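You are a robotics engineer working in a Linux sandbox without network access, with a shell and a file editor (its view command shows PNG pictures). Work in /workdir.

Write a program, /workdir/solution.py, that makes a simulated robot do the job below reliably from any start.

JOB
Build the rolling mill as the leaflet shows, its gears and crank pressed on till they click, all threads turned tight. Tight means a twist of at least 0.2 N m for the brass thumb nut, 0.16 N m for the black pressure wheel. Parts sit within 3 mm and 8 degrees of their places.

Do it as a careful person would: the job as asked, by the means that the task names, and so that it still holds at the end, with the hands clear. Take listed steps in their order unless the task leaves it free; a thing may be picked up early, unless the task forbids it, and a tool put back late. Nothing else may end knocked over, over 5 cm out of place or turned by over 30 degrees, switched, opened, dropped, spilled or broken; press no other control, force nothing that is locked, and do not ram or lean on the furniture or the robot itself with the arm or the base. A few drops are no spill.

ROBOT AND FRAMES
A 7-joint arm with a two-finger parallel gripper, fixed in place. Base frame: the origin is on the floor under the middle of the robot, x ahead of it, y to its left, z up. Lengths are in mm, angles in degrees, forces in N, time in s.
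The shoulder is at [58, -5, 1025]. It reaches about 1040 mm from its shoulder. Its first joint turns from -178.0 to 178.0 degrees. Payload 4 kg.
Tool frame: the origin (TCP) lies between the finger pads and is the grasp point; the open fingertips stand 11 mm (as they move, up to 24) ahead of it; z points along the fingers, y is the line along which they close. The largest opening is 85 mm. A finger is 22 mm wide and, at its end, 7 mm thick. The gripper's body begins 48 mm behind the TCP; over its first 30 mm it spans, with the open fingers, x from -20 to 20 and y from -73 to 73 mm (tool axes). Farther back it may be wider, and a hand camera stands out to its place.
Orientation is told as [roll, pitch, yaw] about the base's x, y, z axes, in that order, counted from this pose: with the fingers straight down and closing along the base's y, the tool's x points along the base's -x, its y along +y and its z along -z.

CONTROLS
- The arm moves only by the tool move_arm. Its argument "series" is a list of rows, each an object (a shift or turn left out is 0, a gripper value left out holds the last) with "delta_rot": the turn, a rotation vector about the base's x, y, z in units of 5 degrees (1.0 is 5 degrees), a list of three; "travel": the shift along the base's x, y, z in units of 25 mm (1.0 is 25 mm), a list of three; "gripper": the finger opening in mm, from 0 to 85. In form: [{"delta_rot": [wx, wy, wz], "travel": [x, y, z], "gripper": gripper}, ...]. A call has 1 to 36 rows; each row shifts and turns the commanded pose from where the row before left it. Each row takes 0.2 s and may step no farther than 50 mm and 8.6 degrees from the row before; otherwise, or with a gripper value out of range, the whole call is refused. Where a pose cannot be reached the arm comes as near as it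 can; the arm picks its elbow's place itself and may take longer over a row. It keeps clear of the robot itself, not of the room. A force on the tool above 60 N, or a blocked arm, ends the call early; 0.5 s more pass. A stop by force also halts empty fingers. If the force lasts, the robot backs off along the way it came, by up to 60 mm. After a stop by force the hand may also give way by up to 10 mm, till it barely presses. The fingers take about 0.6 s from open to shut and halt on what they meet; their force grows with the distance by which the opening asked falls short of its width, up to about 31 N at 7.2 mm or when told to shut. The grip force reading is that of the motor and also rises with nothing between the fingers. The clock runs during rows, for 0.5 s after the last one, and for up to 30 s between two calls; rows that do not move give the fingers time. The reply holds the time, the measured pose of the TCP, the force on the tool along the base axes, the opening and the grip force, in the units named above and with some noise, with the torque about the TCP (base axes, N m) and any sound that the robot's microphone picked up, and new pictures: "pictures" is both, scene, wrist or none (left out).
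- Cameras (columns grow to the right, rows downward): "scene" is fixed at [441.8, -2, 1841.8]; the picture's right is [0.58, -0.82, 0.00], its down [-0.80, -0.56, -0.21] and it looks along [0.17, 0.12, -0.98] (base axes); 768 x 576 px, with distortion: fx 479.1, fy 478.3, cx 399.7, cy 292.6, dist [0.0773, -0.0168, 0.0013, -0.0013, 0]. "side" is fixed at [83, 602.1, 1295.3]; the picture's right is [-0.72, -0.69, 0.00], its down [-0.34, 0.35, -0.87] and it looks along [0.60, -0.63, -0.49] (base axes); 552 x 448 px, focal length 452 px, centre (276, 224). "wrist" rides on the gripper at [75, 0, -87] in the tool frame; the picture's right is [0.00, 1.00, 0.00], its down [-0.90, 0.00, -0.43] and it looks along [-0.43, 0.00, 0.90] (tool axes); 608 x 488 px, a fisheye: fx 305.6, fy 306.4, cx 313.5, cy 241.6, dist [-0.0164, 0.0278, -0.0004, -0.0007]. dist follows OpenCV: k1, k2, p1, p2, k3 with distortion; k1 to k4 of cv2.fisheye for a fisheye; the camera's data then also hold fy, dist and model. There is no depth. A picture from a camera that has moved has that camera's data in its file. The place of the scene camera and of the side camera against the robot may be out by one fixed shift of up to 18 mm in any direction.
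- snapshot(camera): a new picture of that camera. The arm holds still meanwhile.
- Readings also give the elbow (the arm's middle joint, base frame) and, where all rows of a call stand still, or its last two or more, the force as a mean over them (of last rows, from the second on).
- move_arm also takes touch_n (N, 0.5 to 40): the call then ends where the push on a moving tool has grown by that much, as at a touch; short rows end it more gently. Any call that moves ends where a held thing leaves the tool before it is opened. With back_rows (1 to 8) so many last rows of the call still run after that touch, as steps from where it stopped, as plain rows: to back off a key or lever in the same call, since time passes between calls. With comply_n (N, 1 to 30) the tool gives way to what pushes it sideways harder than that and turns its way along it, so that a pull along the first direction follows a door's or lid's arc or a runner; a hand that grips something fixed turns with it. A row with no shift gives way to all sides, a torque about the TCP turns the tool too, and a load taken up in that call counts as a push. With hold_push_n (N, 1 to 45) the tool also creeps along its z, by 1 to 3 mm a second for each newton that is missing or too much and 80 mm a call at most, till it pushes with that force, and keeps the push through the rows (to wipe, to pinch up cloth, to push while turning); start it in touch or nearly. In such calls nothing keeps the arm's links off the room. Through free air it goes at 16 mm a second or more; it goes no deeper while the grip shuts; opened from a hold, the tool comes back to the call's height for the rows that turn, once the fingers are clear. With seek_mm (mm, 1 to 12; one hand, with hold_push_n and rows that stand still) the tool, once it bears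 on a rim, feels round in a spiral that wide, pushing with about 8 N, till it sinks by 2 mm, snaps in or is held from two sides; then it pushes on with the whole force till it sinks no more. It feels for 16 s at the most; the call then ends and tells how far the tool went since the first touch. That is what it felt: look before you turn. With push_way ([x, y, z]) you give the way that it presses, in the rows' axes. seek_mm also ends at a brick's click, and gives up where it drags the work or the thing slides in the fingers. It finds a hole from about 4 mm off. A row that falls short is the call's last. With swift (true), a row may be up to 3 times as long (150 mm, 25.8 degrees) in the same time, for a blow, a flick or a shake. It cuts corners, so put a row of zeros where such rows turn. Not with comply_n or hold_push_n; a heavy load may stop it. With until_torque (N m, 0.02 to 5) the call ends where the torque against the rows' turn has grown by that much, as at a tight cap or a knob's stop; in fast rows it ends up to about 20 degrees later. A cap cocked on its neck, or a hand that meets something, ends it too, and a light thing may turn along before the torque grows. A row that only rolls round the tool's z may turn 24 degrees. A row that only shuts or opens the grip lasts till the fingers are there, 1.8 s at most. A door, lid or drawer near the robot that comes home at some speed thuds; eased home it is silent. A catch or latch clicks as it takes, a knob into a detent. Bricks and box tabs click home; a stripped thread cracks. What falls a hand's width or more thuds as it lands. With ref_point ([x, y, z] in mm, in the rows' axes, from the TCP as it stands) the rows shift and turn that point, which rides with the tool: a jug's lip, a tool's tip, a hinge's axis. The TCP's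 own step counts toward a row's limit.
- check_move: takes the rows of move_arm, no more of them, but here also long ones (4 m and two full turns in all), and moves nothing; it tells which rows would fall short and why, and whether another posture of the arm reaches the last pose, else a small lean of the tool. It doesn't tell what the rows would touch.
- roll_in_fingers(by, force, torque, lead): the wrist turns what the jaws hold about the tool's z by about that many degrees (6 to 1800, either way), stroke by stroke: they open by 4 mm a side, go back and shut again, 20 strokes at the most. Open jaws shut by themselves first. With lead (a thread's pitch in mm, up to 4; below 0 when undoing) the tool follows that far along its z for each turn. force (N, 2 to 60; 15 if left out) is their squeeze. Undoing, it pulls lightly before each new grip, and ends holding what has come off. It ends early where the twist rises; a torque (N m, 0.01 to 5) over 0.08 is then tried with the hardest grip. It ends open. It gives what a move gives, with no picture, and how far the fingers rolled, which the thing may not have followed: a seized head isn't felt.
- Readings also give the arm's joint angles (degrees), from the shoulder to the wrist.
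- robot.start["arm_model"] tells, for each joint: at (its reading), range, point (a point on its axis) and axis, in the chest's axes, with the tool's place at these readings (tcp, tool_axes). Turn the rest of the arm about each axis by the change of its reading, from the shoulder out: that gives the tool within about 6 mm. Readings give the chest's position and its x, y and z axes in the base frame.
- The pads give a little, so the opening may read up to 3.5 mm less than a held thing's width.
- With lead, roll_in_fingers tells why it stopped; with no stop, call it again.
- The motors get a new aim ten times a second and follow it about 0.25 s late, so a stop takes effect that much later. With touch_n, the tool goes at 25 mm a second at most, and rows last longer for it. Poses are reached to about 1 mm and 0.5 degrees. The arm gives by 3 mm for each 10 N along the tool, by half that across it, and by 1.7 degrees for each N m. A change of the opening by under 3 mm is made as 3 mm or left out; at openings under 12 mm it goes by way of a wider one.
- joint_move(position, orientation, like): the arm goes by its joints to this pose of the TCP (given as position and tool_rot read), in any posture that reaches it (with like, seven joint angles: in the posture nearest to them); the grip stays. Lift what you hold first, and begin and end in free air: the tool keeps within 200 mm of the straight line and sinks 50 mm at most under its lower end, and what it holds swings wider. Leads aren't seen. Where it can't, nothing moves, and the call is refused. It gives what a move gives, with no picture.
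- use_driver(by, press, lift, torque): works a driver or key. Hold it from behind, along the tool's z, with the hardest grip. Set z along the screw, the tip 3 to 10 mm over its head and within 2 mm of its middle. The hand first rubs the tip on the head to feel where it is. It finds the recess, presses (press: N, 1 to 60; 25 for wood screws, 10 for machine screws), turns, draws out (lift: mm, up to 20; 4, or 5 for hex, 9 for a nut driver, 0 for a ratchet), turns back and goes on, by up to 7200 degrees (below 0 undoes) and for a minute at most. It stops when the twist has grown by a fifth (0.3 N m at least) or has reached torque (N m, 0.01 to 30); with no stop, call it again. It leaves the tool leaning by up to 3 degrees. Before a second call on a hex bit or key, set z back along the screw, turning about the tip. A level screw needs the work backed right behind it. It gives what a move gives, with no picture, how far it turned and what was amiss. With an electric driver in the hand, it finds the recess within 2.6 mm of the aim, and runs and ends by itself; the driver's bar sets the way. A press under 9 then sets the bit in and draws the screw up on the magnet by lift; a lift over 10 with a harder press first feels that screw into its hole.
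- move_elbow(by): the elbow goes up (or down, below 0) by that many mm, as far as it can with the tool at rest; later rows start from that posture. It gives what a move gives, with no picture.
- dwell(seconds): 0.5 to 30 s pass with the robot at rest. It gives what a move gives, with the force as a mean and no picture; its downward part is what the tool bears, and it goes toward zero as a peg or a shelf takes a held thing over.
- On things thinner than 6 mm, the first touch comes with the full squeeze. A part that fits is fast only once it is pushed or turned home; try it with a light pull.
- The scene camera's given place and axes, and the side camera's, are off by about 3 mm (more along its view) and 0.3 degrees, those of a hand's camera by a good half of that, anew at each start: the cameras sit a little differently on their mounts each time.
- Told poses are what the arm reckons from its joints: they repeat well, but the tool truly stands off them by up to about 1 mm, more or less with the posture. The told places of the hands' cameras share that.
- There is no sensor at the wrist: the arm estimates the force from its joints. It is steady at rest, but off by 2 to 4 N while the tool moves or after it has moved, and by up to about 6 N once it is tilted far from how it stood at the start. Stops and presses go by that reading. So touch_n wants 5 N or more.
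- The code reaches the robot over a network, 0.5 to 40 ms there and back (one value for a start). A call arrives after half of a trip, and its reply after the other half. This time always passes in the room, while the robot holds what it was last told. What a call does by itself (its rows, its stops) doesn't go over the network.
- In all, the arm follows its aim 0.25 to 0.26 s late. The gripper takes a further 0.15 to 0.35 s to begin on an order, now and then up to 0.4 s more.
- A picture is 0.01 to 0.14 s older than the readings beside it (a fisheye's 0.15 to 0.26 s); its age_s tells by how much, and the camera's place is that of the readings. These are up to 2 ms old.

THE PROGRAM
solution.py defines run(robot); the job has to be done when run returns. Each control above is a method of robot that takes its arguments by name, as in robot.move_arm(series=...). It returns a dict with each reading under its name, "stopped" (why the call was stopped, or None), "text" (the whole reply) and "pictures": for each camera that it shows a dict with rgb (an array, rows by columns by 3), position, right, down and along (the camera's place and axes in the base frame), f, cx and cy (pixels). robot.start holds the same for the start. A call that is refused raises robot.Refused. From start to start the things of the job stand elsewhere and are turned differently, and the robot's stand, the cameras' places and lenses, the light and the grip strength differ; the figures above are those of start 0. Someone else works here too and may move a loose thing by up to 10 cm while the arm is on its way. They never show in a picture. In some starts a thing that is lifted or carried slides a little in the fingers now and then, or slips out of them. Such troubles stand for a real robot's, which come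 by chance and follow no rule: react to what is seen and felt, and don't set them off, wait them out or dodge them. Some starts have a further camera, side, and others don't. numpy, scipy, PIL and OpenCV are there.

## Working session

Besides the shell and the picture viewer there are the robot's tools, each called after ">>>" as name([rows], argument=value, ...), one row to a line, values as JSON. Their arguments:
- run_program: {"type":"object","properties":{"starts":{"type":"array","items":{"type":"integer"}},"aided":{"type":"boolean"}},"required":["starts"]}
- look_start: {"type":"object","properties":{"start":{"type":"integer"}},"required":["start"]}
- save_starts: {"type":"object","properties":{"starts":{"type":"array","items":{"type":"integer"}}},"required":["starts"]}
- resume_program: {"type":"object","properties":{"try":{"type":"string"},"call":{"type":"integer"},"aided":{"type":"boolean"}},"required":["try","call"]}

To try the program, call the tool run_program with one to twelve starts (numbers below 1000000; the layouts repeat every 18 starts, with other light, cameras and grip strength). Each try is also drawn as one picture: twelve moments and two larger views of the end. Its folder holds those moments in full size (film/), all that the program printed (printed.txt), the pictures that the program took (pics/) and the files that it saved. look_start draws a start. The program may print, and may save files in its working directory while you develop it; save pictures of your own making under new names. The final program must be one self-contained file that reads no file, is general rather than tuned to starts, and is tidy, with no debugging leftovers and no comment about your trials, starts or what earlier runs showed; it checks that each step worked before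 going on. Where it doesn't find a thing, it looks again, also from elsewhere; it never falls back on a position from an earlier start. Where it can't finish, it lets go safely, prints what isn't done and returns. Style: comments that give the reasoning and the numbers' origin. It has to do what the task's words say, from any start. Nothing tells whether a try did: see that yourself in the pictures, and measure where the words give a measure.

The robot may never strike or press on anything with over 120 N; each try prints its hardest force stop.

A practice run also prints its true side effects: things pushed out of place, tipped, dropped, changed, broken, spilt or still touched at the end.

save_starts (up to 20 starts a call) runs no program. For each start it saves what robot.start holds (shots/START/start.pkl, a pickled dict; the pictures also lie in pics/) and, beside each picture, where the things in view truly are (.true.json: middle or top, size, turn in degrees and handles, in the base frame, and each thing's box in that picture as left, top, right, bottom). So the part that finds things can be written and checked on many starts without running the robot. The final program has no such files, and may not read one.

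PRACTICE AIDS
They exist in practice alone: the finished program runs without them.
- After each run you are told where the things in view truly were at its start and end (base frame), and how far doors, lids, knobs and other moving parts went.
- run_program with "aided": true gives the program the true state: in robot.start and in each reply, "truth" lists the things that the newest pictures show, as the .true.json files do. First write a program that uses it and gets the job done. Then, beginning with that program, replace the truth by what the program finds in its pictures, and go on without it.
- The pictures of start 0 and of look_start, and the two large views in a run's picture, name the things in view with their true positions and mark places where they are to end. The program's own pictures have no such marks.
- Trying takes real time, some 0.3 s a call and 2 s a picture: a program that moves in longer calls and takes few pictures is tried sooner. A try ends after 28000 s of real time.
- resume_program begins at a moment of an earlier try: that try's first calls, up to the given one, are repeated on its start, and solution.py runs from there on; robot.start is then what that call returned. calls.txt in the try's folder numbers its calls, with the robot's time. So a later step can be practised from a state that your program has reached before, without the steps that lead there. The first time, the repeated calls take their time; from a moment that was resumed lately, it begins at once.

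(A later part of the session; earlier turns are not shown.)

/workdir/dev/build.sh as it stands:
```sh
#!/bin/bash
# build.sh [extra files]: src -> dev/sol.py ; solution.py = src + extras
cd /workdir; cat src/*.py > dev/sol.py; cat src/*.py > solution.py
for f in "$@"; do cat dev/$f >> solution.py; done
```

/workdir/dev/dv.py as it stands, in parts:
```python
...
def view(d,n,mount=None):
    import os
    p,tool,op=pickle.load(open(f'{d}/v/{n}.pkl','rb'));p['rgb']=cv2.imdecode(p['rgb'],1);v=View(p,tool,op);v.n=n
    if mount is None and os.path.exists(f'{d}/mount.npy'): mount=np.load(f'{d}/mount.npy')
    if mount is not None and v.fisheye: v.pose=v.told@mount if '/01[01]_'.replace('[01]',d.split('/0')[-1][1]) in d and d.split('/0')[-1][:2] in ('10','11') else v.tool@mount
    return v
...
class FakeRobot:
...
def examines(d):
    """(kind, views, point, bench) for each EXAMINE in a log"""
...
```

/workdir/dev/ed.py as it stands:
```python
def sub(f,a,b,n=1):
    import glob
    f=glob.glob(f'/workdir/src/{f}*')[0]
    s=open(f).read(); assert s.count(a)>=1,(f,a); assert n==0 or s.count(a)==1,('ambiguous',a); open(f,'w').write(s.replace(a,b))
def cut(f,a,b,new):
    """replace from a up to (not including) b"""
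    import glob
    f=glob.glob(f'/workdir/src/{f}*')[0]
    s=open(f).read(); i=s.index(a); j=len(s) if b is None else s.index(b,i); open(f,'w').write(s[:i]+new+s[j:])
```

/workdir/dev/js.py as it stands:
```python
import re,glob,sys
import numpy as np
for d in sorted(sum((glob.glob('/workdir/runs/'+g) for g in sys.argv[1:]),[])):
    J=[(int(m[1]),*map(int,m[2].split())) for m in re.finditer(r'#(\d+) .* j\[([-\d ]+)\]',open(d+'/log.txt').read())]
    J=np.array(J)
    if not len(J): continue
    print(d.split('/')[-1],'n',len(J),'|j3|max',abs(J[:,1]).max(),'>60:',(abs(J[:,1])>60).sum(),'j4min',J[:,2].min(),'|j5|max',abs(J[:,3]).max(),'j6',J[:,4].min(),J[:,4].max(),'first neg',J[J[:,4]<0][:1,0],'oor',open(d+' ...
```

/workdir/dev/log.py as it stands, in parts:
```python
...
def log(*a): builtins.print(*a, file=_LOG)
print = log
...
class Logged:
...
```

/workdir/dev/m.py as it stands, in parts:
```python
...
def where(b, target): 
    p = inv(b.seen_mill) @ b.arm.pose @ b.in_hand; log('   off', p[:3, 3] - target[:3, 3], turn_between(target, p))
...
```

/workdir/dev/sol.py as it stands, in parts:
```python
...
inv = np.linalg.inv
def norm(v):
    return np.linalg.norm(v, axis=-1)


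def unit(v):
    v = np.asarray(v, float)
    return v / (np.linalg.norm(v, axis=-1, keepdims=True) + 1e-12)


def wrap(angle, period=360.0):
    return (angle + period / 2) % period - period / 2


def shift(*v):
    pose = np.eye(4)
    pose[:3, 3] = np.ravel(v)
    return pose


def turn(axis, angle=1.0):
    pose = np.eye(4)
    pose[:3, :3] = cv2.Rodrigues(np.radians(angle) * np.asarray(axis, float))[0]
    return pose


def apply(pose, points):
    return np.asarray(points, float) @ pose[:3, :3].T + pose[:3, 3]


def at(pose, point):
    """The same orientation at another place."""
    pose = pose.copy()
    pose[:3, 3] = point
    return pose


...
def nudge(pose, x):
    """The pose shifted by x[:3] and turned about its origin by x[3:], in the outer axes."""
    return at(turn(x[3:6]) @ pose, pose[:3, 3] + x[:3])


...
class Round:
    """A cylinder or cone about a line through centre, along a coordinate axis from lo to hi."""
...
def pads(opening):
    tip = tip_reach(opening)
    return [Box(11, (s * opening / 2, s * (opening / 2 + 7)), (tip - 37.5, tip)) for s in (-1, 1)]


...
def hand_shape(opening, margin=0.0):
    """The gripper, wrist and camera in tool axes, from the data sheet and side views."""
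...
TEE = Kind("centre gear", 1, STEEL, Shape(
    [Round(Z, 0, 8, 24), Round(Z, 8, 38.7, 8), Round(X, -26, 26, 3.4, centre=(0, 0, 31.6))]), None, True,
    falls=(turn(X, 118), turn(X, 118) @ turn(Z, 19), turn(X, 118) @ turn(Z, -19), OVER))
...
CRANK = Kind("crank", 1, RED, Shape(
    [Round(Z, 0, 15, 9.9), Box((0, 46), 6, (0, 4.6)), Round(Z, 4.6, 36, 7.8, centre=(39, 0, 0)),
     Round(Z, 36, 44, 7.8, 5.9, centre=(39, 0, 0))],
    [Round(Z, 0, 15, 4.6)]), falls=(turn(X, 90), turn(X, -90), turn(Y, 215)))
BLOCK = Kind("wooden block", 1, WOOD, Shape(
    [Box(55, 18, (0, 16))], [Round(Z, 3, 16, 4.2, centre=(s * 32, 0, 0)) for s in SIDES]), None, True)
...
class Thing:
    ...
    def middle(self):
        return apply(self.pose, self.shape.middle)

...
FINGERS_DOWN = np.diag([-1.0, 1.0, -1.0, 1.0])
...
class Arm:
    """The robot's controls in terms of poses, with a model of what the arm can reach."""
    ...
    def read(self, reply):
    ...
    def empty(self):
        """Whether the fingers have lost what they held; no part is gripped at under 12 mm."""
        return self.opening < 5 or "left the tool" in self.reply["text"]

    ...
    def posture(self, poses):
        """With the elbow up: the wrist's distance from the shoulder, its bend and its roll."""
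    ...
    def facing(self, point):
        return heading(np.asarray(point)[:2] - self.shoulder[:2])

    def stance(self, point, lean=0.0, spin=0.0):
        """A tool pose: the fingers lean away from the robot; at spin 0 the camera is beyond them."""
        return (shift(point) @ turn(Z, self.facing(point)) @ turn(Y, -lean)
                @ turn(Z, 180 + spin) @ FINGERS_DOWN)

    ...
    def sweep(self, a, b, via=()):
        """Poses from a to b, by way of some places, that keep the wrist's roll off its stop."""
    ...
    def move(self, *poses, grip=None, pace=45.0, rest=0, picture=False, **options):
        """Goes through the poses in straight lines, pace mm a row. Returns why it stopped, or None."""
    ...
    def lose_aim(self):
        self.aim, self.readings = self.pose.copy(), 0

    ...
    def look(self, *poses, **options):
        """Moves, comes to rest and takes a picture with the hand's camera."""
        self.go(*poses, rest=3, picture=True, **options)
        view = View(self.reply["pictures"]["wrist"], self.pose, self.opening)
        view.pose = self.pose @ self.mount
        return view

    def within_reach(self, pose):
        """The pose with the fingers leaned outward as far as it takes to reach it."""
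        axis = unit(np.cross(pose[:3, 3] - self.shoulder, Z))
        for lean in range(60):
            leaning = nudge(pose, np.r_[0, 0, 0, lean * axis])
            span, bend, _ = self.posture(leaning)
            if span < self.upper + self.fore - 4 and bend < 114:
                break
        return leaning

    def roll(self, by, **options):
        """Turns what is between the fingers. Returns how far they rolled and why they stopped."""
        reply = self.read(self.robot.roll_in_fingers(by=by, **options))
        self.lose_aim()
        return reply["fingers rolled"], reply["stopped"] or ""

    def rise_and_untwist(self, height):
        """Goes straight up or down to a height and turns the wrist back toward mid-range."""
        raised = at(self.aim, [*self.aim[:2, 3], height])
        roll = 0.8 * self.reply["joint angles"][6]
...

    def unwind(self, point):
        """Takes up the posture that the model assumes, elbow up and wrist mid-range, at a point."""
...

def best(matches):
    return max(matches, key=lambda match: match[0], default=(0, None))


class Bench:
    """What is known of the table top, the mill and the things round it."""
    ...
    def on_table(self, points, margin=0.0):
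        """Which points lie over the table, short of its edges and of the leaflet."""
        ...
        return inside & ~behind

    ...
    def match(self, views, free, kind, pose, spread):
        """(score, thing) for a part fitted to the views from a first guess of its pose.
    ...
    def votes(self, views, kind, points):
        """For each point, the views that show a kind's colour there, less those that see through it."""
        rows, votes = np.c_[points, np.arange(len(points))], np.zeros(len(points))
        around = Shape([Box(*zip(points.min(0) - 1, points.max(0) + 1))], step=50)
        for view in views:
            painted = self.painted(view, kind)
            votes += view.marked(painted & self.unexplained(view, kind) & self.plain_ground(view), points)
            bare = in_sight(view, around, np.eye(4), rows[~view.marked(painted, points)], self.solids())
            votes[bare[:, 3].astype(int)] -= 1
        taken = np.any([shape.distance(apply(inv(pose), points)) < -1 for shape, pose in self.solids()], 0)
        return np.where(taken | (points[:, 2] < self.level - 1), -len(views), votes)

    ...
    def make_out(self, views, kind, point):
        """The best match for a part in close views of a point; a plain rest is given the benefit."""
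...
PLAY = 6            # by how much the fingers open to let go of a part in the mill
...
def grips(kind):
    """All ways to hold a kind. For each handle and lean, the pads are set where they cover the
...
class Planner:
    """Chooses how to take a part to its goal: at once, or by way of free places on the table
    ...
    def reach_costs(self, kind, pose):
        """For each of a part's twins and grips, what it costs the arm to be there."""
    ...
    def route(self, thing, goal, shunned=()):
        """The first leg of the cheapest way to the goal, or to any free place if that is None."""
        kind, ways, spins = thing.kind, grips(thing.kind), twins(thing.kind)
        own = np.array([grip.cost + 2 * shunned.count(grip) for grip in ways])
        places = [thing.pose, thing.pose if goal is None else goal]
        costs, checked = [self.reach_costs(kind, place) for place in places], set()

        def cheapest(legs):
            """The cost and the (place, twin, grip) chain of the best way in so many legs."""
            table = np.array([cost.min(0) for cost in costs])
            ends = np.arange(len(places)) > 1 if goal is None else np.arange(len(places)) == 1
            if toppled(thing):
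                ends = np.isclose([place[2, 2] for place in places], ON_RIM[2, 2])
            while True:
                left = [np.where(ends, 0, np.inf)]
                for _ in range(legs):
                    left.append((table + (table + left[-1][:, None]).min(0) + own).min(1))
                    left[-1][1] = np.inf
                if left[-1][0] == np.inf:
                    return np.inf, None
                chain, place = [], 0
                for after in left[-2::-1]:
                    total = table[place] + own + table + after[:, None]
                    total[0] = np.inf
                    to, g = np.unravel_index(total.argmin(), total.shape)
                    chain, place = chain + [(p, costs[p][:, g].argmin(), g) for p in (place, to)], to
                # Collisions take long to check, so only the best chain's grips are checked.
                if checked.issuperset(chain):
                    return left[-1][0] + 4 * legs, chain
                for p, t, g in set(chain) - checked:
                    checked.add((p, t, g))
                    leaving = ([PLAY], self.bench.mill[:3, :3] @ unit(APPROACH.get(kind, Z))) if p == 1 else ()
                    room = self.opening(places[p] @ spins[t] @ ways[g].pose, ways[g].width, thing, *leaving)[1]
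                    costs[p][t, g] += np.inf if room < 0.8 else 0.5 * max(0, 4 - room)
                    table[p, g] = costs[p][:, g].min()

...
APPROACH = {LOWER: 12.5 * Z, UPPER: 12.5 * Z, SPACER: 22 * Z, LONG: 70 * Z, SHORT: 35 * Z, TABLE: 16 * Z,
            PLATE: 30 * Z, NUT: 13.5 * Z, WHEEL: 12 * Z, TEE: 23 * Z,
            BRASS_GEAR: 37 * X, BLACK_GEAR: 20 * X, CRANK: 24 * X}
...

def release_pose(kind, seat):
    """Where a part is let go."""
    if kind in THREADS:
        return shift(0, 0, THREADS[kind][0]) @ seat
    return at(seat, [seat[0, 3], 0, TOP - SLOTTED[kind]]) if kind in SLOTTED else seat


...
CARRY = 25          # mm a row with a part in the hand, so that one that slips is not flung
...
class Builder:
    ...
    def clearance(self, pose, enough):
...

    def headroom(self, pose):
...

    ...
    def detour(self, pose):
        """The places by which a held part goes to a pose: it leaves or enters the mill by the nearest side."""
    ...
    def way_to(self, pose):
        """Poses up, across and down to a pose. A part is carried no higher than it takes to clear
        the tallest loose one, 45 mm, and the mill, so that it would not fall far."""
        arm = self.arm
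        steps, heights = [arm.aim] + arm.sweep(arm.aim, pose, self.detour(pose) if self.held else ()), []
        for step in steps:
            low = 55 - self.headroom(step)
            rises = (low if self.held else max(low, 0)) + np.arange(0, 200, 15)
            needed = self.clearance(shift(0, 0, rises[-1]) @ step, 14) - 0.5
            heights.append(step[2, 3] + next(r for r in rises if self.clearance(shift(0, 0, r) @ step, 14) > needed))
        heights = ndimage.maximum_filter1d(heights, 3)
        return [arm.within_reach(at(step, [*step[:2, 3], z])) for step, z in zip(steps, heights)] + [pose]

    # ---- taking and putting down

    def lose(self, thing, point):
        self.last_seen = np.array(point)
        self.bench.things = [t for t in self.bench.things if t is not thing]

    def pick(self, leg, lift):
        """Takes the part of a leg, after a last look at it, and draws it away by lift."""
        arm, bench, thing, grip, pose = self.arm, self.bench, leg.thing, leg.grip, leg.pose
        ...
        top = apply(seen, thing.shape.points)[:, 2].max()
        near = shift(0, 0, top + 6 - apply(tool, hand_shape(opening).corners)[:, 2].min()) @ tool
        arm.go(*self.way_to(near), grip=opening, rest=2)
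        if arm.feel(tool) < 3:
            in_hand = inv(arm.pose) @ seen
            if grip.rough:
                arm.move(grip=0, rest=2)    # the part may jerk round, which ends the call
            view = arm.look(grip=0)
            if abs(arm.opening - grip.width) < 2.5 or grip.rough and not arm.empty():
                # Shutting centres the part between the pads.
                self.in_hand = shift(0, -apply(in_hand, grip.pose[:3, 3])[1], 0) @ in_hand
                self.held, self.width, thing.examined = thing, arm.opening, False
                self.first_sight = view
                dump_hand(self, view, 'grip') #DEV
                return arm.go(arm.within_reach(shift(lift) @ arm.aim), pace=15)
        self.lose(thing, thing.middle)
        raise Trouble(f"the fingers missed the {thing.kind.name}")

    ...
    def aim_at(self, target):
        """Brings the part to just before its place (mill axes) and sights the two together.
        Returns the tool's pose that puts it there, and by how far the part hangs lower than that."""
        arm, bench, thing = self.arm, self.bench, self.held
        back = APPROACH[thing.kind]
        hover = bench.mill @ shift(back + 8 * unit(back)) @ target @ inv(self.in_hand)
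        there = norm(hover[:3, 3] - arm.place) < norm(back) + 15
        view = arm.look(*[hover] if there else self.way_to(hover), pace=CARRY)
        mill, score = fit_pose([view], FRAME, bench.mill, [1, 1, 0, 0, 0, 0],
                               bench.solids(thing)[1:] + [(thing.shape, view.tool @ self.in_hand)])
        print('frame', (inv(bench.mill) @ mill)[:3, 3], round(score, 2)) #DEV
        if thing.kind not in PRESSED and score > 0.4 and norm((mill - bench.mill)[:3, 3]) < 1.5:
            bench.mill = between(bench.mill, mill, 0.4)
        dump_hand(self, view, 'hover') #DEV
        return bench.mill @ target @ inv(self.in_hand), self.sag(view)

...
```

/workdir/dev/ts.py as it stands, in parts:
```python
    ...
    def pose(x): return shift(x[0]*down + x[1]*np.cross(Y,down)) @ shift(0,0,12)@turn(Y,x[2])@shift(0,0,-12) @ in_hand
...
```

```bash
cd /workdir/dev; grep -c "join" ../runs/02*/log.txt | grep -v ":0" | head; cat tf.py; cat > t1.py <<'E'
from dv import *
import sol,builtins
d='/workdir/runs/024_start73'
E=[e for e in examines(d) if e[0] is CRANK]
k,vs,p,B=E[2]
views=[view(d,n) for n in vs]
s,t=B.make_out(views,k,p); print(s,t.pose,t.middle[2]-B.level, apply(t.pose,t.shape.points)[:,2].min()-B.level)
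arm=Arm(FakeRobot(73%18)); P=Planner(arm,B); B.things.append(t)
G=grips(CRANK); print(len(G))
c=P.reach_costs(CRANK,t.pose)[0]
up=shift(t.pose[0,3],t.pose[1,3],B.level)
cu=np.min([P.reach_costs(CRANK,up@turn(Z,y))[0] for y in range(0,360,20)],0)
for g,a,b in zip(G,c,cu):
    if abs(g.pose[0,1])>.99 and b<np.inf and abs(g.pose[1,2])>0.4: print(g.width,round(g.cost,2),g.pose[:3,3],g.pose[:3,2],a,b, round(apply(t.pose@g.pose,hand_shape(g.width).corners)[:,2].min()-B.level,1))
E
python3 t1.py
```

```text
../runs/020_start2/log.txt:1
../runs/020_start4/log.txt:3
../runs/022_start13/log.txt:1
../runs/022_start15/log.txt:1
../runs/022_start3/log.txt:1
../runs/023_start22/log.txt:1
../runs/023_start24/log.txt:1
../runs/023_start30/log.txt:1
../runs/023_start33/log.txt:1
../runs/024_start72/log.txt:4
from dv import *
import time,sys
rng=np.random.default_rng(1)
names=sys.argv[1].split(',') if len(sys.argv)>1 else None
N=int(sys.argv[2]) if len(sys.argv)>2 else 6
runs=[(23,19),(23,18),(22,7),(22,12),(20,5),(22,15)]
for kind in PARTS:
    if names and kind.name.split()[0] not in names: continue
    step=min(k for k,(kk,_) in enumerate(STEPS) if kk is kind)
    for ri,rest in enumerate(kind.rests):
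        if ri==0 and kind.stand: continue
        out=[];t0=time.time()
        for i in range(N):
            r,s=runs[i%len(runs)];d=rundir(r,s);B=ckbench(d,firstck(d));arm=Arm(FakeRobot(s%18));P=Planner(arm,B)
            for kk,seat in STEPS[:step]:
                t=B.loose(kk)[0];t.pose=B.mill@seat;t.loose=False
            t=B.loose(kind)[0];p0=apply(inv(B.mill),t.middle)*[1,1,0]
            while True:
                p=p0*rng.uniform(0.2,1)*(len(sys.argv)<4)+rng.normal(0,50,3)*[1,1,0]
                t.pose=B.mill@shift(p)@turn(Z,rng.uniform(0,360))@rest
                if B.on_table(apply(t.pose,t.shape.points)).all() and P.room(t.shape,t.pose,t)>1: break
            leg=P.route(t,B.mill@release_pose(*STEPS[step]))
            out.append(f'{leg.cost:.0f}/{len(P.chain)//2}' if leg.grip else ('fish' if P.fish_out(t).grip else 'shove' if P.shove(t) else 'NONE')+str(p[:2].round().astype(int).tolist()))
        print(kind.name,ri,out,f'{(time.time()-t0)/N:.1f}s',flush=True)
   make_out crank [(1.38, 88, 9), (1.35, 90, 10), (1.35, 90, 10), (1.32, 90, 10), (0.56, 0, 22)]
1.3822967982141505 [[  0.1   -0.02   0.99 577.57]
 [  0.99   0.09  -0.1  162.04]
 [ -0.09   1.     0.03 749.59]
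 [  0.     0.     0.     1.  ]] 9.217957127769978 -0.9559209194781033
750
15.6 0.0 [ 39.   -14.26  34.23] [ 0.    0.87 -0.5 ] inf 4.562979 -146.6
15.6 0.42 [ 39.   -17.72  36.23] [ 0.    0.87 -0.5 ] inf 4.533459 -150.0
15.6 0.0 [ 39.   -13.48  35.44] [ 0.    0.82 -0.57] inf 1.4526483 -197.7
15.6 0.0 [ 39.   -13.48  35.44] [ 0.    0.82 -0.57] inf 4.357175 -144.1
15.6 0.46 [ 39.   -17.58  38.31] [ 0.    0.82 -0.57] inf 1.4537462 -201.7
15.6 0.46 [ 39.   -17.58  38.31] [ 0.    0.82 -0.57] inf 4.3247647 -148.1
15.6 0.0 [ 39.   -12.61  36.58] [ 0.    0.77 -0.64] inf 1.3407611 -193.1
15.6 0.0 [ 39.   -12.61  36.58] [ 0.    0.77 -0.64] inf 4.0884166 -140.5
15.6 0.47 [ 39.   -16.82  40.12] [ 0.    0.77 -0.64] inf 1.3421106 -197.1
15.6 0.47 [ 39.   -16.82  40.12] [ 0.    0.77 -0.64] inf 4.0565605 -144.6
15.6 0.0 [ 39.   -11.64  37.64] [ 0.    0.71 -0.71] inf 1.2316537 -186.9
15.6 0.0 [ 39.   -11.64  37.64] [ 0.    0.71 -0.71] inf 3.7560918 -135.8
15.6 0.53 [ 39.   -16.24  39.41] [ 0.    0.71 -0.71] inf 1.23216 -191.4
15.6 0.53 [ 39.   -16.24  39.41] [ 0.    0.71 -0.71] inf 3.7420506 -140.3
15.6 0.52 [ 39.   -15.25  37.95] [ 0.    0.64 -0.77] inf 1.1026785 -184.0
15.6 0.52 [ 39.   -15.25  37.95] [ 0.    0.64 -0.77] inf 3.230133 -134.7
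15.6 0.0 [ 39.   -10.58  38.61] [ 0.    0.64 -0.77] inf 1.1023091 -179.3
15.6 0.0 [ 39.   -10.58  38.61] [ 0.    0.64 -0.77] inf 3.199217 -130.0
15.6 0.47 [ 39.   -14.15  39.24] [ 0.    0.57 -0.82] inf 0.97778416 -175.1
15.6 0.47 [ 39.   -14.15  39.24] [ 0.    0.57 -0.82] inf 2.4145083 -127.9
15.6 0.0 [39.   -9.44 39.48] [ 0.    0.57 -0.82] inf 0.9776093 -170.4
15.6 0.0 [39.   -9.44 39.48] [ 0.    0.57 -0.82] inf 2.3790486 -123.2
15.6 0.45 [ 39.   -12.94  40.42] [ 0.    0.5  -0.87] inf 0.8162203 -164.7
15.6 0.45 [ 39.   -12.94  40.42] [ 0.    0.5  -0.87] inf 1.1301012 -120.1
15.6 0.0 [39.   -8.23 40.26] [ 0.    0.5  -0.87] inf 0.78783727 -160.1
15.6 0.0 [39.   -8.23 40.26] [ 0.    0.5  -0.87] inf 1.1282356 -115.4
15.6 0.0 [39.   -6.96 40.92] [ 0.    0.42 -0.91] inf 0.6455624 -148.5
15.6 0.0 [39.   -6.96 40.92] [ 0.    0.42 -0.91] inf 0.9367222 -106.7
15.6 0.0 [39.    6.96 40.92] [-0.   -0.42 -0.91] inf 0.9304084 -38.6
15.6 0.0 [39.    6.96 40.92] [-0.   -0.42 -0.91] inf 0.632947 -7.2
15.6 0.45 [39.   12.94 40.42] [-0.   -0.5  -0.87] inf 1.1295111 -22.2
15.6 0.45 [39.   12.94 40.42] [-0.   -0.5  -0.87] inf 0.8050398 -2.7
15.6 0.0 [39.    8.23 40.26] [-0.   -0.5  -0.87] inf 1.1273066 -26.9
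15.6 0.0 [39.    8.23 40.26] [-0.   -0.5  -0.87] inf 0.8048419 -7.4
15.6 0.47 [39.   14.15 39.24] [-0.   -0.57 -0.82] inf 2.3674066 -10.3
15.6 0.47 [39.   14.15 39.24] [-0.   -0.57 -0.82] inf 0.9694157 -2.7
15.6 0.0 [39.    9.44 39.48] [-0.   -0.57 -0.82] inf 2.3254902 -15.0
15.6 0.0 [39.    9.44 39.48] [-0.   -0.57 -0.82] inf 0.9691698 -7.4
15.6 0.52 [39.   15.25 37.95] [-0.   -0.64 -0.77] inf 3.2835999 -2.7
15.6 0.52 [39.   15.25 37.95] [-0.   -0.64 -0.77] inf 1.0954975 -2.7
15.6 0.0 [39.   10.58 38.61] [-0.   -0.64 -0.77] inf 3.2611964 -7.3
15.6 0.0 [39.   10.58 38.61] [-0.   -0.64 -0.77] inf 1.0950083 -7.3
15.6 0.0 [39.   11.64 37.64] [-0.   -0.71 -0.71] inf 3.7451718 -7.2
15.6 0.0 [39.   11.64 37.64] [-0.   -0.71 -0.71] inf 1.1996258 -7.2
15.6 0.53 [39.   16.24 39.41] [-0.   -0.71 -0.71] inf 3.734388 -2.5
15.6 0.53 [39.   16.24 39.41] [-0.   -0.71 -0.71] inf 1.1999053 -2.5
15.6 0.0 [39.   12.61 36.58] [-0.   -0.77 -0.64] inf 4.0147524 -6.9
15.6 0.0 [39.   12.61 36.58] [-0.   -0.77 -0.64] inf 1.3413115 -6.9
15.6 0.47 [39.   16.82 40.12] [-0.   -0.77 -0.64] inf 3.9646292 -2.6
15.6 0.47 [39.   16.82 40.12] [-0.   -0.77 -0.64] inf 1.3422705 -2.6
15.6 0.0 [39.   13.48 35.44] [-0.   -0.82 -0.57] inf 4.24819 -6.5
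15.6 0.0 [39.   13.48 35.44] [-0.   -0.82 -0.57] inf 1.4633113 -6.5
15.6 0.46 [39.   17.58 38.31] [-0.   -0.82 -0.57] inf 4.275171 -2.4
15.6 0.46 [39.   17.58 38.31] [-0.   -0.82 -0.57] inf 1.4479836 -2.4
15.6 0.0 [39.   14.26 34.23] [-0.   -0.87 -0.5 ] inf 4.786433 -6.1
15.6 0.42 [39.   17.72 36.23] [-0.   -0.87 -0.5 ] inf 4.7612395 -2.6
```

```bash
cd /workdir/dev; cat sl.py; grep -h -B4 "left the tool" ../runs/02[0234]_*/log.txt | grep "  #" | sed 's/ T\[[^]]*\]//; s/ F\[[^]]*\]//; s/; the commanded.*//; s/ j\[[^]]*\]//' | cut -c1-150 | grep -B1 "left the tool" | grep -v "^--" | head -80
```

```text
from dv import *
import sys
for d in sorted(sum([glob.glob(f'/workdir/runs/{p}') for p in sys.argv[1:]],[])):
    try: B=ckbench(d,firstck(d))
    except Exception: continue
    name=None
    for l in open(d+'/log.txt'):
        if l.startswith('ROUTE'): name=' '.join(l.split()[1:3])
        m=re.search(r' p\[(.*?)\]',l)
        if m and 'left the tool' in l:
            p=apply(inv(B.mill),np.array(m[1].split(),float));print(d[-12:],name,p.round(),'OVER MILL' if abs(p[0])<80 and abs(p[1])<75 else '',l.split(' p[')[0][-22:],re.findall('row \d+',l))
  #24 t84 move n3 p[469.5 420.0 805.6] o14.7 g30.8 
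  #25 t86 move n17 pic p[474.2 359.2 859.0] o0.0 g24.9 stopped in row 7: the held thing left the tool
  #55 t171 move n4 pic g=0.0 p[804.7 107.0 776.5] o15.4 g30.8 
  #56 t173 move n3 p[805.0 106.4 807.0] o0.0 g24.5 stopped in row 3: the held thing left the tool
  #142 t406 move n4 pic g=0.0 p[260.2 329.7 783.8] o14.7 g30.9 
  #143 t407 move n3 p[260.6 330.5 814.4] o0.0 g25.4 stopped in row 3: the held thing left the tool
  #241 t656 move n4 pic g=0.0 p[425.8 76.4 766.9] o25.0 g30.2 
  #242 t657 move n3 p[425.5 76.3 796.6] o0.0 g19.4 stopped in row 3: the held thing left the tool
  #262 t706 move n3 p[456.7 244.3 917.5] o0.0 g21.9 stopped in row 3: the held thing left the tool
  #381 t1619 move n4 pic g=0.0 p[591.6 -22.2 780.3] o15.7 g31.0 
  #382 t1620 move n3 p[591.7 -22.9 809.9] o0.0 g24.6 stopped in row 3: the held thing left the tool
  #60 t168 move n3 p[554.5 407.0 812.8] o15.2 g40.4 
  #61 t171 move n16 pic p[581.7 324.5 928.3] o0.0 g30.3 stopped in row 11: the held thing left the tool
  #107 t274 move n3 p[507.0 383.1 803.8] o14.8 g39.4 
  #108 t276 move n14 pic p[538.9 352.5 884.9] o0.0 g31.8 stopped in row 5: the held thing left the tool
  #326 t1364 move n3 p[672.9 -46.5 795.0] o19.9 g38.8 
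  #327 t1370 move n25 p[762.0 -39.2 785.1] o0.0 g28.7 stopped in row 25: the held thing left the tool
  #218 t981 move n3 p[890.2 -71.0 809.4] o34.6 g34.2 
  #219 t983 move n35 pic p[817.5 -16.1 835.6] o0.0 g27.3 stopped in row 9: the held thing left the tool
  #229 t1016 move n4 pic g=0.0 p[860.5 86.5 771.2] o34.6 g33.7 
  #230 t1017 move n3 p[860.6 86.4 801.0] o0.0 g26.9 stopped in row 3: the held thing left the tool
  #90 t228 move n3 p[250.4 319.3 804.5] o14.9 g32.9 
  #91 t229 move n18 pic p[292.2 342.9 852.0] o0.0 g26.7 stopped in row 5: the held thing left the tool
  #88 t240 move n4 pic g=0.0 p[520.5 285.2 773.6] o14.8 g33.4 
  #89 t242 move n3 p[520.6 285.4 803.6] o0.0 g27.4 stopped in row 3: the held thing left the tool
  #233 t1108 move n3 p[747.8 -123.3 805.5] o15.7 g45.0 stops so far: 1
  #234 t1109 move n29 pic p[720.0 -69.1 830.6] o0.0 g36.0 stops so far: 1 | stopped in row 5: the held thing left the tool
  #66 t194 move n4 pic g=0.0 p[322.2 332.4 783.2] o14.7 g38.0 
  #67 t195 move n3 p[322.3 331.8 813.8] o0.0 g27.5 stopped in row 3: the held thing left the tool
  #173 t460 move n3 p[561.5 97.5 796.4] o24.8 g37.8 
  #174 t461 move n19 pic p[552.0 123.7 863.9] o0.0 g25.5 stopped in row 4: the held thing left the tool
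  #448 t1278 move n3 touch_n=7 p[635.4 31.3 777.5] o58.2 g0.1 
  #449 t1279 move n4 pic g=0.0 p[635.6 31.0 777.1] o29.4 g0.1 stopped in row 3: the held thing left the tool
  #50 t138 move n3 p[396.5 466.3 806.3] o15.2 g40.8 
  #51 t140 move n28 pic p[401.7 459.2 911.3] o0.0 g33.2 stopped in row 7: the held thing left the tool
  #62 t178 move n3 p[374.1 438.9 794.6] o33.7 g40.5 
  #63 t181 move n20 p[527.4 511.5 831.7] o0.0 g33.7 heard: thud | stopped in row 15: the held thing left the tool
  #72 t217 move n3 p[292.7 333.6 813.1] o14.9 g37.0 
  #73 t220 move n20 pic p[473.9 346.4 898.9] o0.0 g29.9 stopped in row 13: the held thing left the tool
  #105 t297 move n3 p[428.7 334.0 798.5] o14.9 g36.9 
  #106 t298 move n30 p[471.4 369.1 846.1] o0.0 g29.9 stopped in row 5: the held thing left the tool
  #462 t1256 move n4 pic g=0.0 p[612.2 18.0 765.3] o15.1 g37.1 
  #463 t1257 move n3 p[612.9 18.2 795.9] o0.0 g29.7 stopped in row 3: the held thing left the tool
  #92 t255 move n4 pic g=0.0 p[422.2 288.0 783.9] o15.1 g36.0 
  #93 t257 move n3 p[421.9 288.3 814.5] o0.0 g26.1 stopped in row 3: the held thing left the tool
  #152 t402 move n4 pic g=0.0 p[635.7 224.4 778.6] o0.0 g26.1 
  #153 t403 move n3 p[631.7 225.4 805.2] o0.0 g25.8 stopped in row 3: the held thing left the tool
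  #194 t543 move n4 pic g=0.0 p[345.9 221.3 764.9] o29.2 g35.3 
  #195 t544 move n3 p[346.1 221.0 795.9] o18.0 g0.0 stopped in row 3: the held thing left the tool
```

```bash
cd /workdir; ls pics; grep -h -A12 "ROUTE centre" runs/01[678]*/log.txt | grep "hold_push" | cut -c1-300 | head; grep -l "hold_push" runs/01*/log.txt
```

```text
a.png
all0.png
all1.png
all2.png
b.png
l1.png
l2.png
l3.png
runs/012_start14/log.txt
runs/018_start14/log.txt
runs/019_start0/log.txt
runs/019_start3/log.txt
```

View /workdir/pics/l3.png

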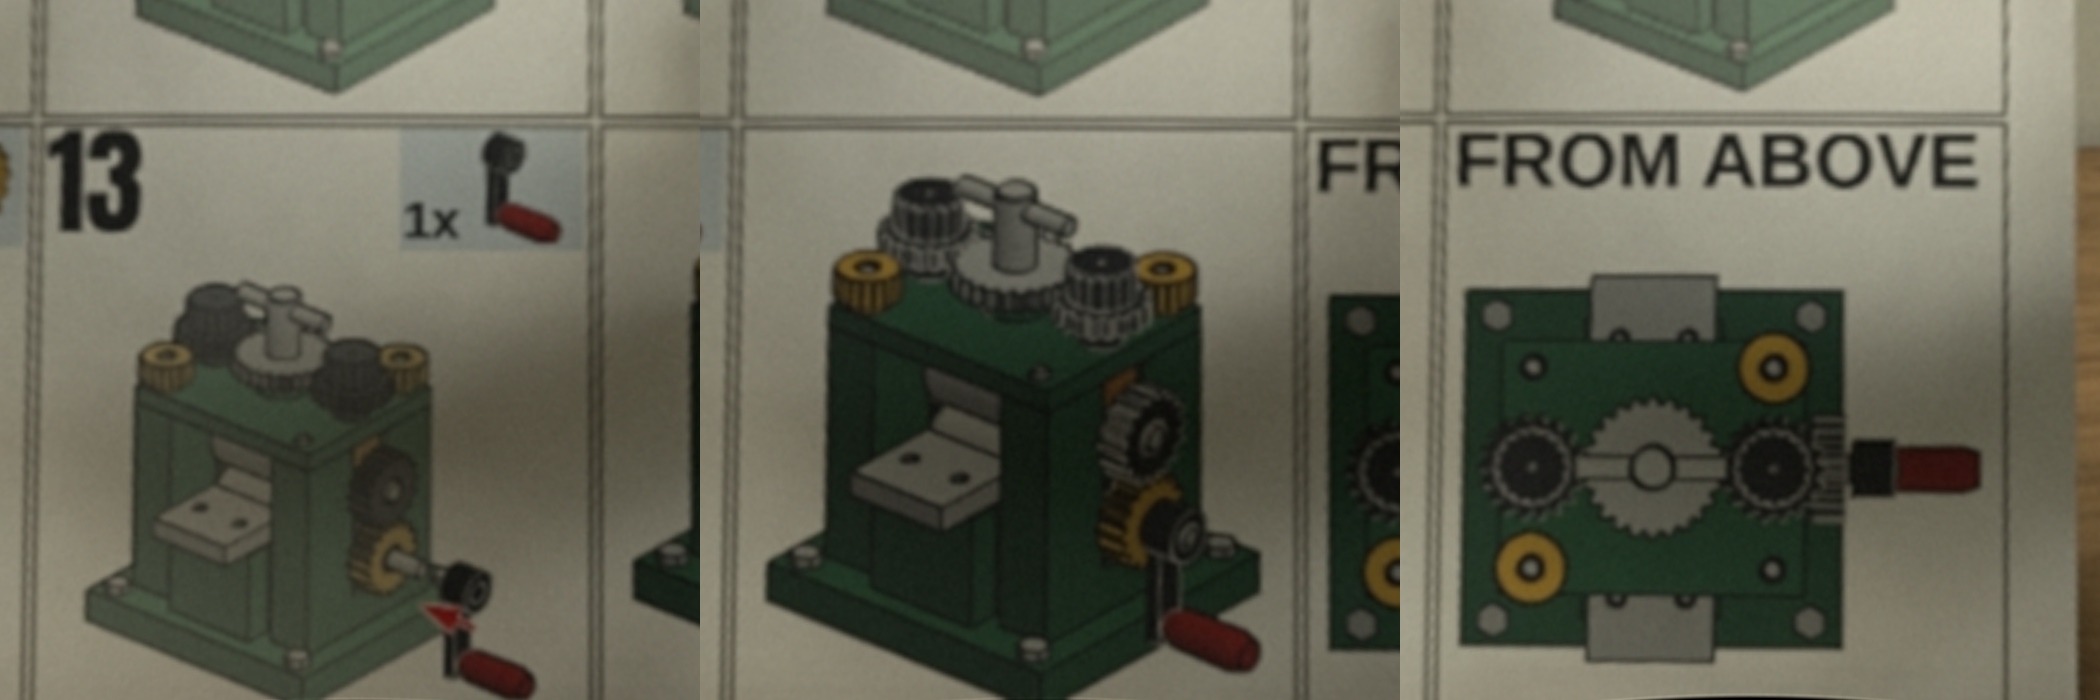

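```bash
cd /workdir; ls runs | head -40 | tr '\n' ' '; grep -h "hold_push" runs/018_start14/log.txt runs/017*/log.txt | sed 's/ T\[[^]]*\]//' | cut -c1-330; for d in runs/0{19,20,22,23,24}*; do awk '/^ROUTE/{k=$2} /hold_push/{ if (k=="centre") print FILENAME, $0}' $d/log.txt; done | cut -c1-300
```

```text
001_start0 003_start0 004_start0 005_start0 007_start1 007_start10 007_start11 007_start13 007_start17 007_start9 008_start12 008_start16 009_start12 009_start16 010_start0 010_start1 010_start2 010_start3 010_start4 010_start5 011_start10 011_start11 011_start12 011_start13 011_start14 011_start15 011_start16 011_start17 011_start6 011_start7 011_start8 011_start9 012_start14 013_start14 014_start14 015_start14 016_start14 017_start14 018_start14 019_start0   #193 t640 move n5 pic hold_push_n=24 seek_mm=2.5 push_way=[-0.71 0.71 -0.0] p[592.4 151.7 809.6] F[4.3 -3.7 3.3] o33.9 g40.4 j[0 89 -27 45 -29] the tool went since the first touch: [-1.5, 1.1, 0.9] | heard: snap | stopped in row 5: it sank and bears again, or is held from two sides; the commanded pose is now the measured one
  #204 t663 move n5 pic hold_push_n=24 seek_mm=2.5 push_way=[-0.71 0.71 -0.0] p[595.6 154.7 844.4] F[7.6 -5.5 0.5] o33.9 g41.1 j[8 71 -17 69 -47] the tool went since the first touch: [-8.5, 10.3, 3.9] | heard: snap | stopped in row 5: it sank and bears again, or is held from two sides; the commanded pose is now the measured one
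  #215 t694 move n5 pic hold_push_n=24 seek_mm=2.5 push_way=[-0.71 0.71 -0.0] p[622.2 126.6 771.0] F[11.6 -6.1 -0.4] o15.7 g40.5 j[-8 39 -18 93 -43] the tool went since the first touch: [-1.2, 1.2, 0.5] | heard: snap | stopped in row 5: it sank and bears again, or is held from two sides; the commanded pose is now the measured on
```

View /workdir/pics/l2.png

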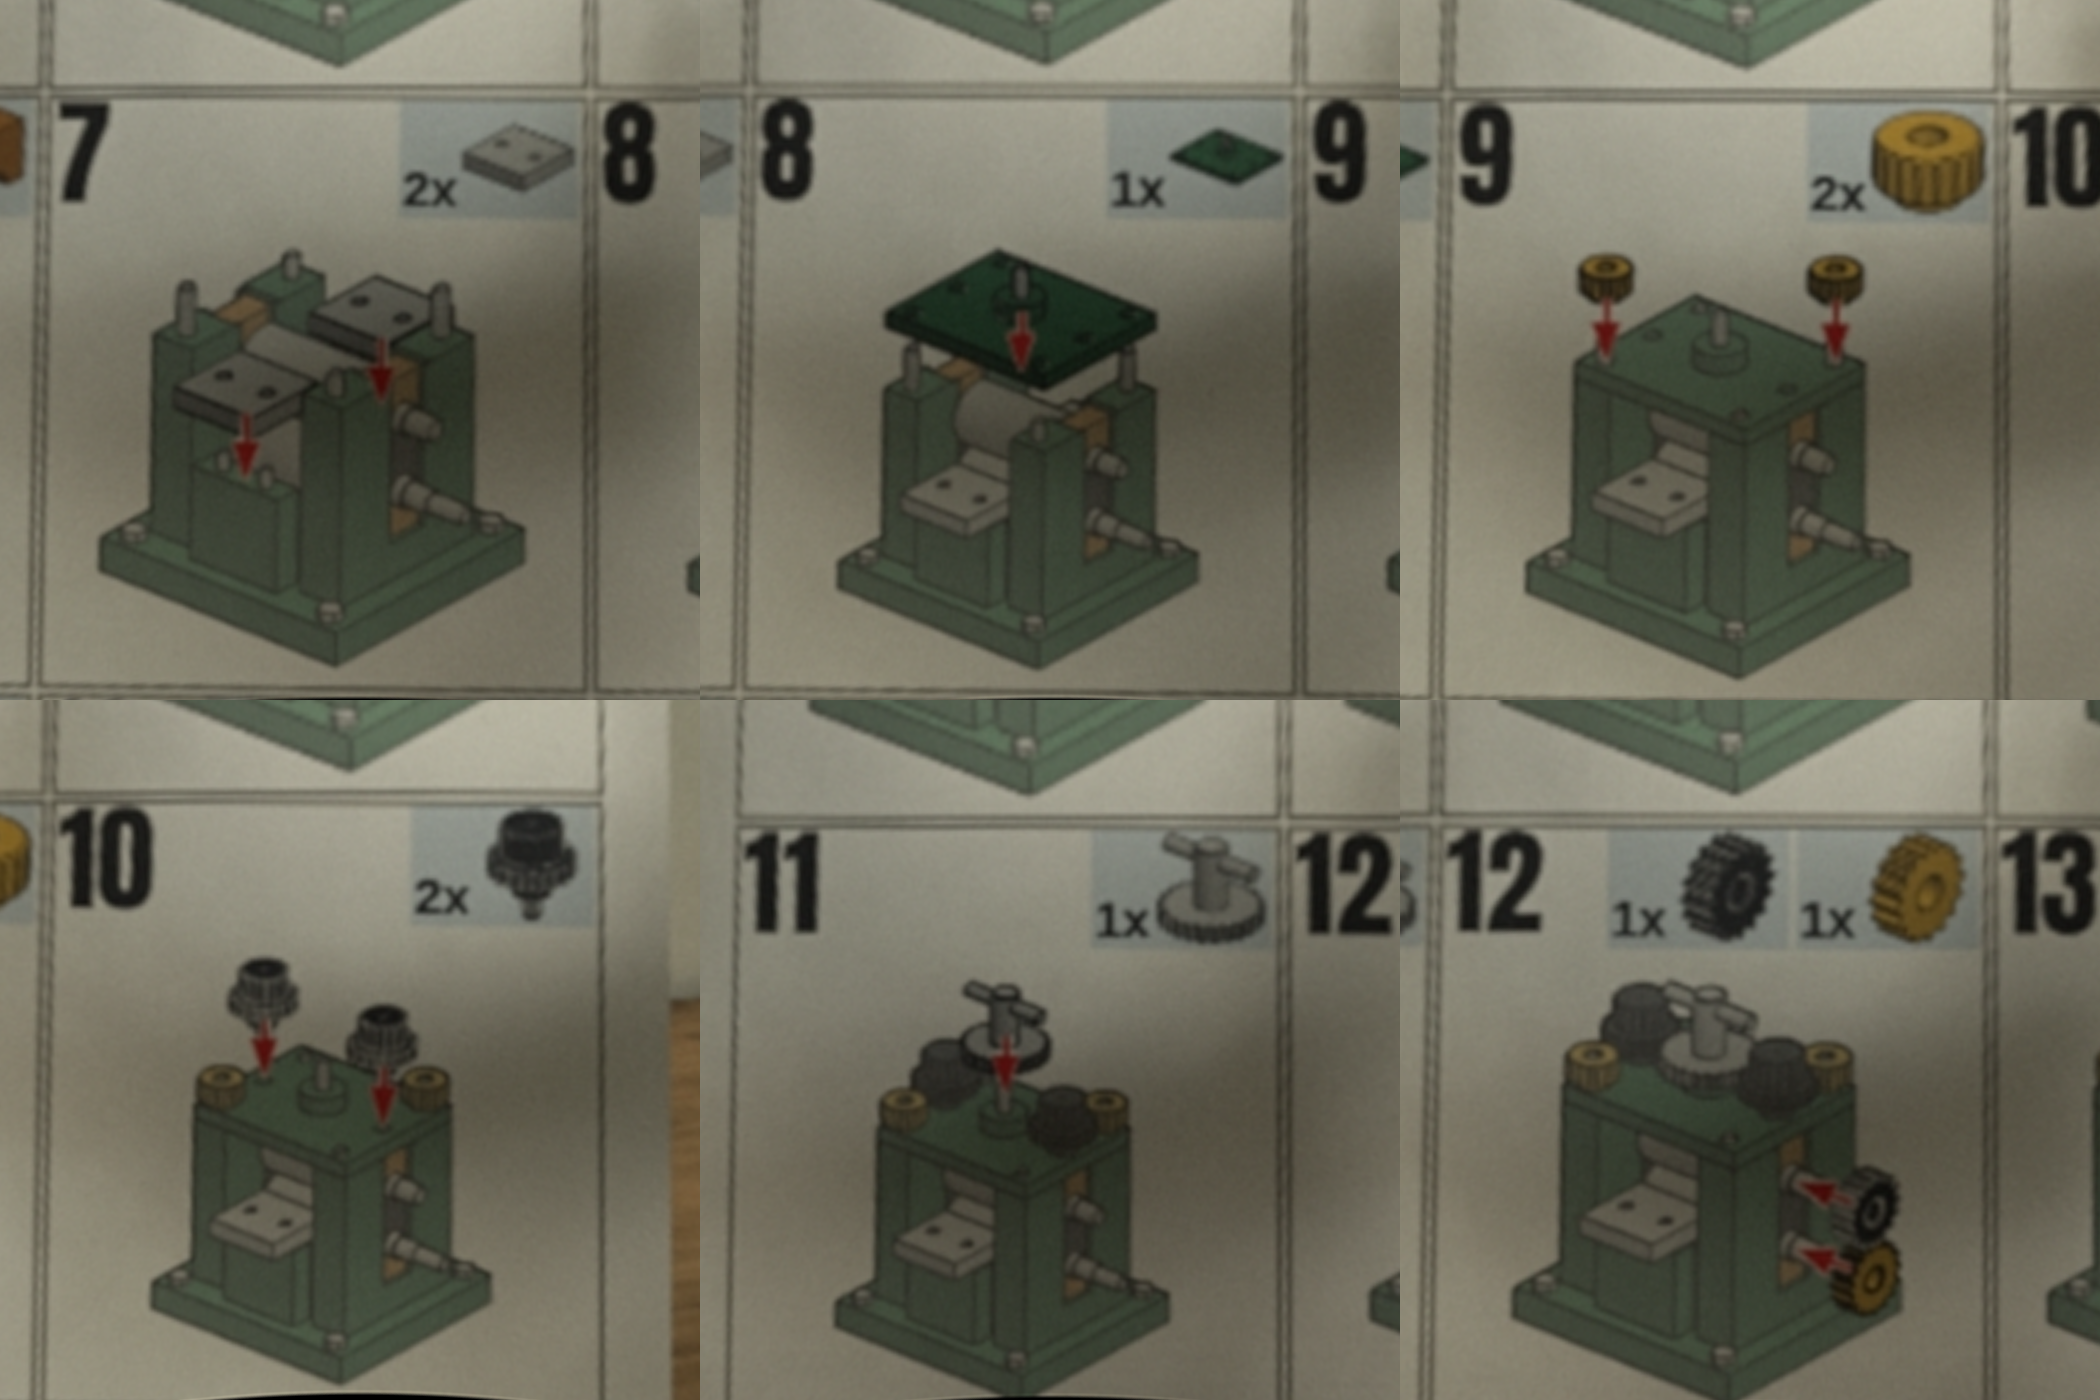

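```bash
cd /workdir; cp -r src src_024
cd dev; cat ed.py; cat > e1.py <<'E'
from ed import *
cut('40','    def within_reach(self, pose):','    def roll(self','''    def within_reach(self, pose, margin=4):
        """The pose with the fingers leaned outward or inward as far as it takes to keep the arm
        margin mm short of its full stretch, and the wrist margin degrees off its stop and off straight."""
        axis, options = unit(np.cross(pose[:3, 3] - self.shoulder, Z)), []
        for lean in sorted(range(-60, 61), key=abs):
            leaning = nudge(pose, np.r_[0, 0, 0, lean * axis])
            span, bend, _ = self.posture(leaning)
            options.append((min(self.upper + self.fore - span, 117 - bend, bend - 8), leaning))
            if options[-1][0] >= margin:
                break
        return best(options)[1]

''')
sub('50','''def best(matches):
    return max(matches, key=lambda match: match[0], default=(0, None))


''','')
sub('10','''def wrap(angle''','''def best(options):
    """Of pairs of a score and something else, the one with the highest score."""
    return max(options, key=lambda option: option[0], default=(0, None))


def wrap(angle''')
cut('70','''        steps, heights = [arm.aim] + arm.sweep''','''    # ---- taking and putting down''','''        steps, heights = [arm.aim] + arm.sweep(arm.aim, pose, self.detour(pose) if self.held else ()), []

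        def raised(step, height):
            return arm.within_reach(at(step, [*step[:2, 3], height]), 10)

        for step in steps:
            low = 55 - self.headroom(step)
            levels = step[2, 3] + (low if self.held else max(low, 0)) + np.arange(0, 200, 15)
            needed = self.clearance(raised(step, levels[-1]), 14) - 0.5
            heights.append(next(z for z in levels if self.clearance(raised(step, z), 14) > needed))
        return [*map(raised, steps, ndimage.maximum_filter1d(heights, 3)), pose]

''')
sub('25','falls=(turn(X, 90), turn(X, -90), turn(Y, 215)))','\n    falls=(turn(X, 90) @ turn(Z, -3), turn(X, -90) @ turn(Z, 3), turn(Y, 215)))')
sub('25','[Round(Z, 0, 15, 4.6)]), \n','[Round(Z, 0, 15, 4.6)]),\n')
sub('70','''            if abs(arm.opening - grip.width) < 2.5 or grip.rough and not arm.empty():
                # Shutting centres the part between the pads.
''','''            # The pads give by up to 3.5 mm. As they shut, they centre the part between them.
            if -4 < arm.opening - grip.width < 2.5 or grip.rough and not arm.empty():
''')
sub('50','''        return np.where(taken | (points[:, 2] < self.level - 1), -len(views), votes)''','''        return np.where(taken | (points[:, 2] < self.level - 1) | ~self.on_table(points, -30), -len(views), votes)''')
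sub('60','''        costs, checked = [self.reach_costs(kind, place) for place in places], set()
''','''        costs, checked = [self.reach_costs(kind, place) for place in places], set()
        approach = self.bench.mill[:3, :3] @ APPROACH.get(kind, Z)
        costs[1] = np.maximum(costs[1], self.reach_costs(kind, shift(hover(approach)) @ places[1]) - 1)
''')
sub('60','''leaving = ([PLAY], self.bench.mill[:3, :3] @ unit(APPROACH.get(kind, Z))) if p == 1 else ()''','''leaving = ([PLAY], unit(approach)) if p == 1 else ()''')
sub('65','''def release_pose''','''def hover(approach):
    """Where a part pauses to be sighted: a little farther out, in case it has slid in the fingers."""
    return approach + 8 * unit(approach)


def release_pose''')
sub('70','''        hover = bench.mill @ shift(back + 8 * unit(back)) @ target @ inv(self.in_hand)
        there = norm(hover[:3, 3] - arm.place) < norm(back) + 15
        view = arm.look(*[hover] if there else self.way_to(hover), pace=CARRY)''','''        pause = bench.mill @ shift(hover(back)) @ target @ inv(self.in_hand)
        there = norm(pause[:3, 3] - arm.place) < norm(back) + 15
        view = arm.look(*[pause] if there else self.way_to(pause), pace=CARRY)''')
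E
python3 e1.py; ./build.sh log.py ck.py; cat tp.py; ls *.py
```

```text
def sub(f,a,b,n=1):
    import glob
    f=glob.glob(f'/workdir/src/{f}*')[0]
    s=open(f).read(); assert s.count(a)>=1,(f,a); assert n==0 or s.count(a)==1,('ambiguous',a); open(f,'w').write(s.replace(a,b))
def cut(f,a,b,new):
    """replace from a up to (not including) b"""
    import glob
    f=glob.glob(f'/workdir/src/{f}*')[0]
    s=open(f).read(); i=s.index(a); j=len(s) if b is None else s.index(b,i); open(f,'w').write(s[:i]+new+s[j:])
from dv import *
import sys,time
for s in eval(sys.argv[1]):
    b=Builder(FakeRobot(s));B=b.bench=layout(s);A=b.arm;P=b.planner=Planner(A,B);out=[]
    B.stands=[(t.kind.stand,t.pose) for t in B.things if t.kind.stand]
    for t in B.things:
        if t.kind in PARTS and norm(t.middle-B.mill[:3,3])<140 and b.hemmed_in(t):
            l=P.route(t,None);out.append(f'ROOM {t.kind.name} {l.cost:.1f}')
            if l.grip: t.pose=l.to
    for kind,seat in STEPS:
        grips(kind);t0=time.time();R=[]
        for t in B.things:
            if t.kind is kind and t.loose:
                r=P.route(t,B.mill@release_pose(kind,seat));R.append((r[0],t,P.chain if r.grip else [],P.n))
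        c,t,ch,n=min(R,key=lambda r:r[0]);t.pose=B.mill@seat;t.loose=False
        if c>(7.8 if kind.stand else 6.5) or time.time()-t0>5: out.append(f'{kind.name[:5]} {c:.1f}'+str([int(round(angle_between(-Z,p[:3,2]))) for p,g in ch]).replace(' ','')+(f'{time.time()-t0:.0f}s' if time.time()-t0>5 else ''))
    print(s,' '.join(out),flush=True)
base.py
ck.py
dims.py
drop.py
dv.py
e1.py
e2.py
e3.py
e4.py
e5.py
e6.py
e7.py
e8.py
ed.py
js.py
log.py
m.py
q.py
sl.py
sol.py
t.py
t1.py
t2.py
t3.py
t4.py
t5.py
te.py
tf.py
tg.py
tm.py
tp.py
ts.py
ts2.py
tv.py
vw.py
```

```bash
cd /workdir/dev; cat > x1.py <<'E'

def run(robot):
    robot = Logged(robot); arm = Arm(robot); P = np.array([480., 50, 1070])
    def jm(pose, like):
        angles = Rotation.from_matrix((pose @ FINGERS_DOWN)[:3, :3]).as_euler("xyz", degrees=True)
        try: arm.read(robot.joint_move(position=pose[:3, 3].tolist(), orientation=angles.tolist(), like=like)); arm.lose_aim()
        except robot.Refused as e: log('REFUSED', e)
    arm.unwind(P)
    for k, side in enumerate((12, 25, -12)):
        log('--- flip', side)
        s = arm.stance(P); f = arm.facing(P); R = turn(Z, f)
        def po(lean, cant, d): return shift(P + d * R[:3, 0] - 40 * Z) @ R @ turn(Y, -lean) @ turn(X, cant) @ turn(Z, 180) @ FINGERS_DOWN
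        arm.move(po(50, side, 150), po(70, side, 150), po(85, side, 150), po(90, 0, 150)); arm.move(po(80, -side / 3, 150), po(60, -side / 3, 150)); arm.move(po(30, 0, 100), po(0, 0, 50))
        arm.move(*arm.sweep(arm.aim, arm.stance([500, 250, 1000])))
        log('--- back')
        try: arm.rise_and_untwist(P[2])
        except Trouble as t: log(t)
        jm(arm.stance(P), [float(f), 15, 0, 85, 0, 80, 0])
E
./build.sh log.py ck.py x1.py
```

```text
(no output)
```

>>> run_program(starts=[0], aided=true)

```text
start 0: the program ran to its end; ended at 98 s after 20 calls; force stops 0; side effects: none; picture: runs/025_start0/film.png
truly, at the start (base frame, mm): 
truly, at the end (base frame, mm):
```

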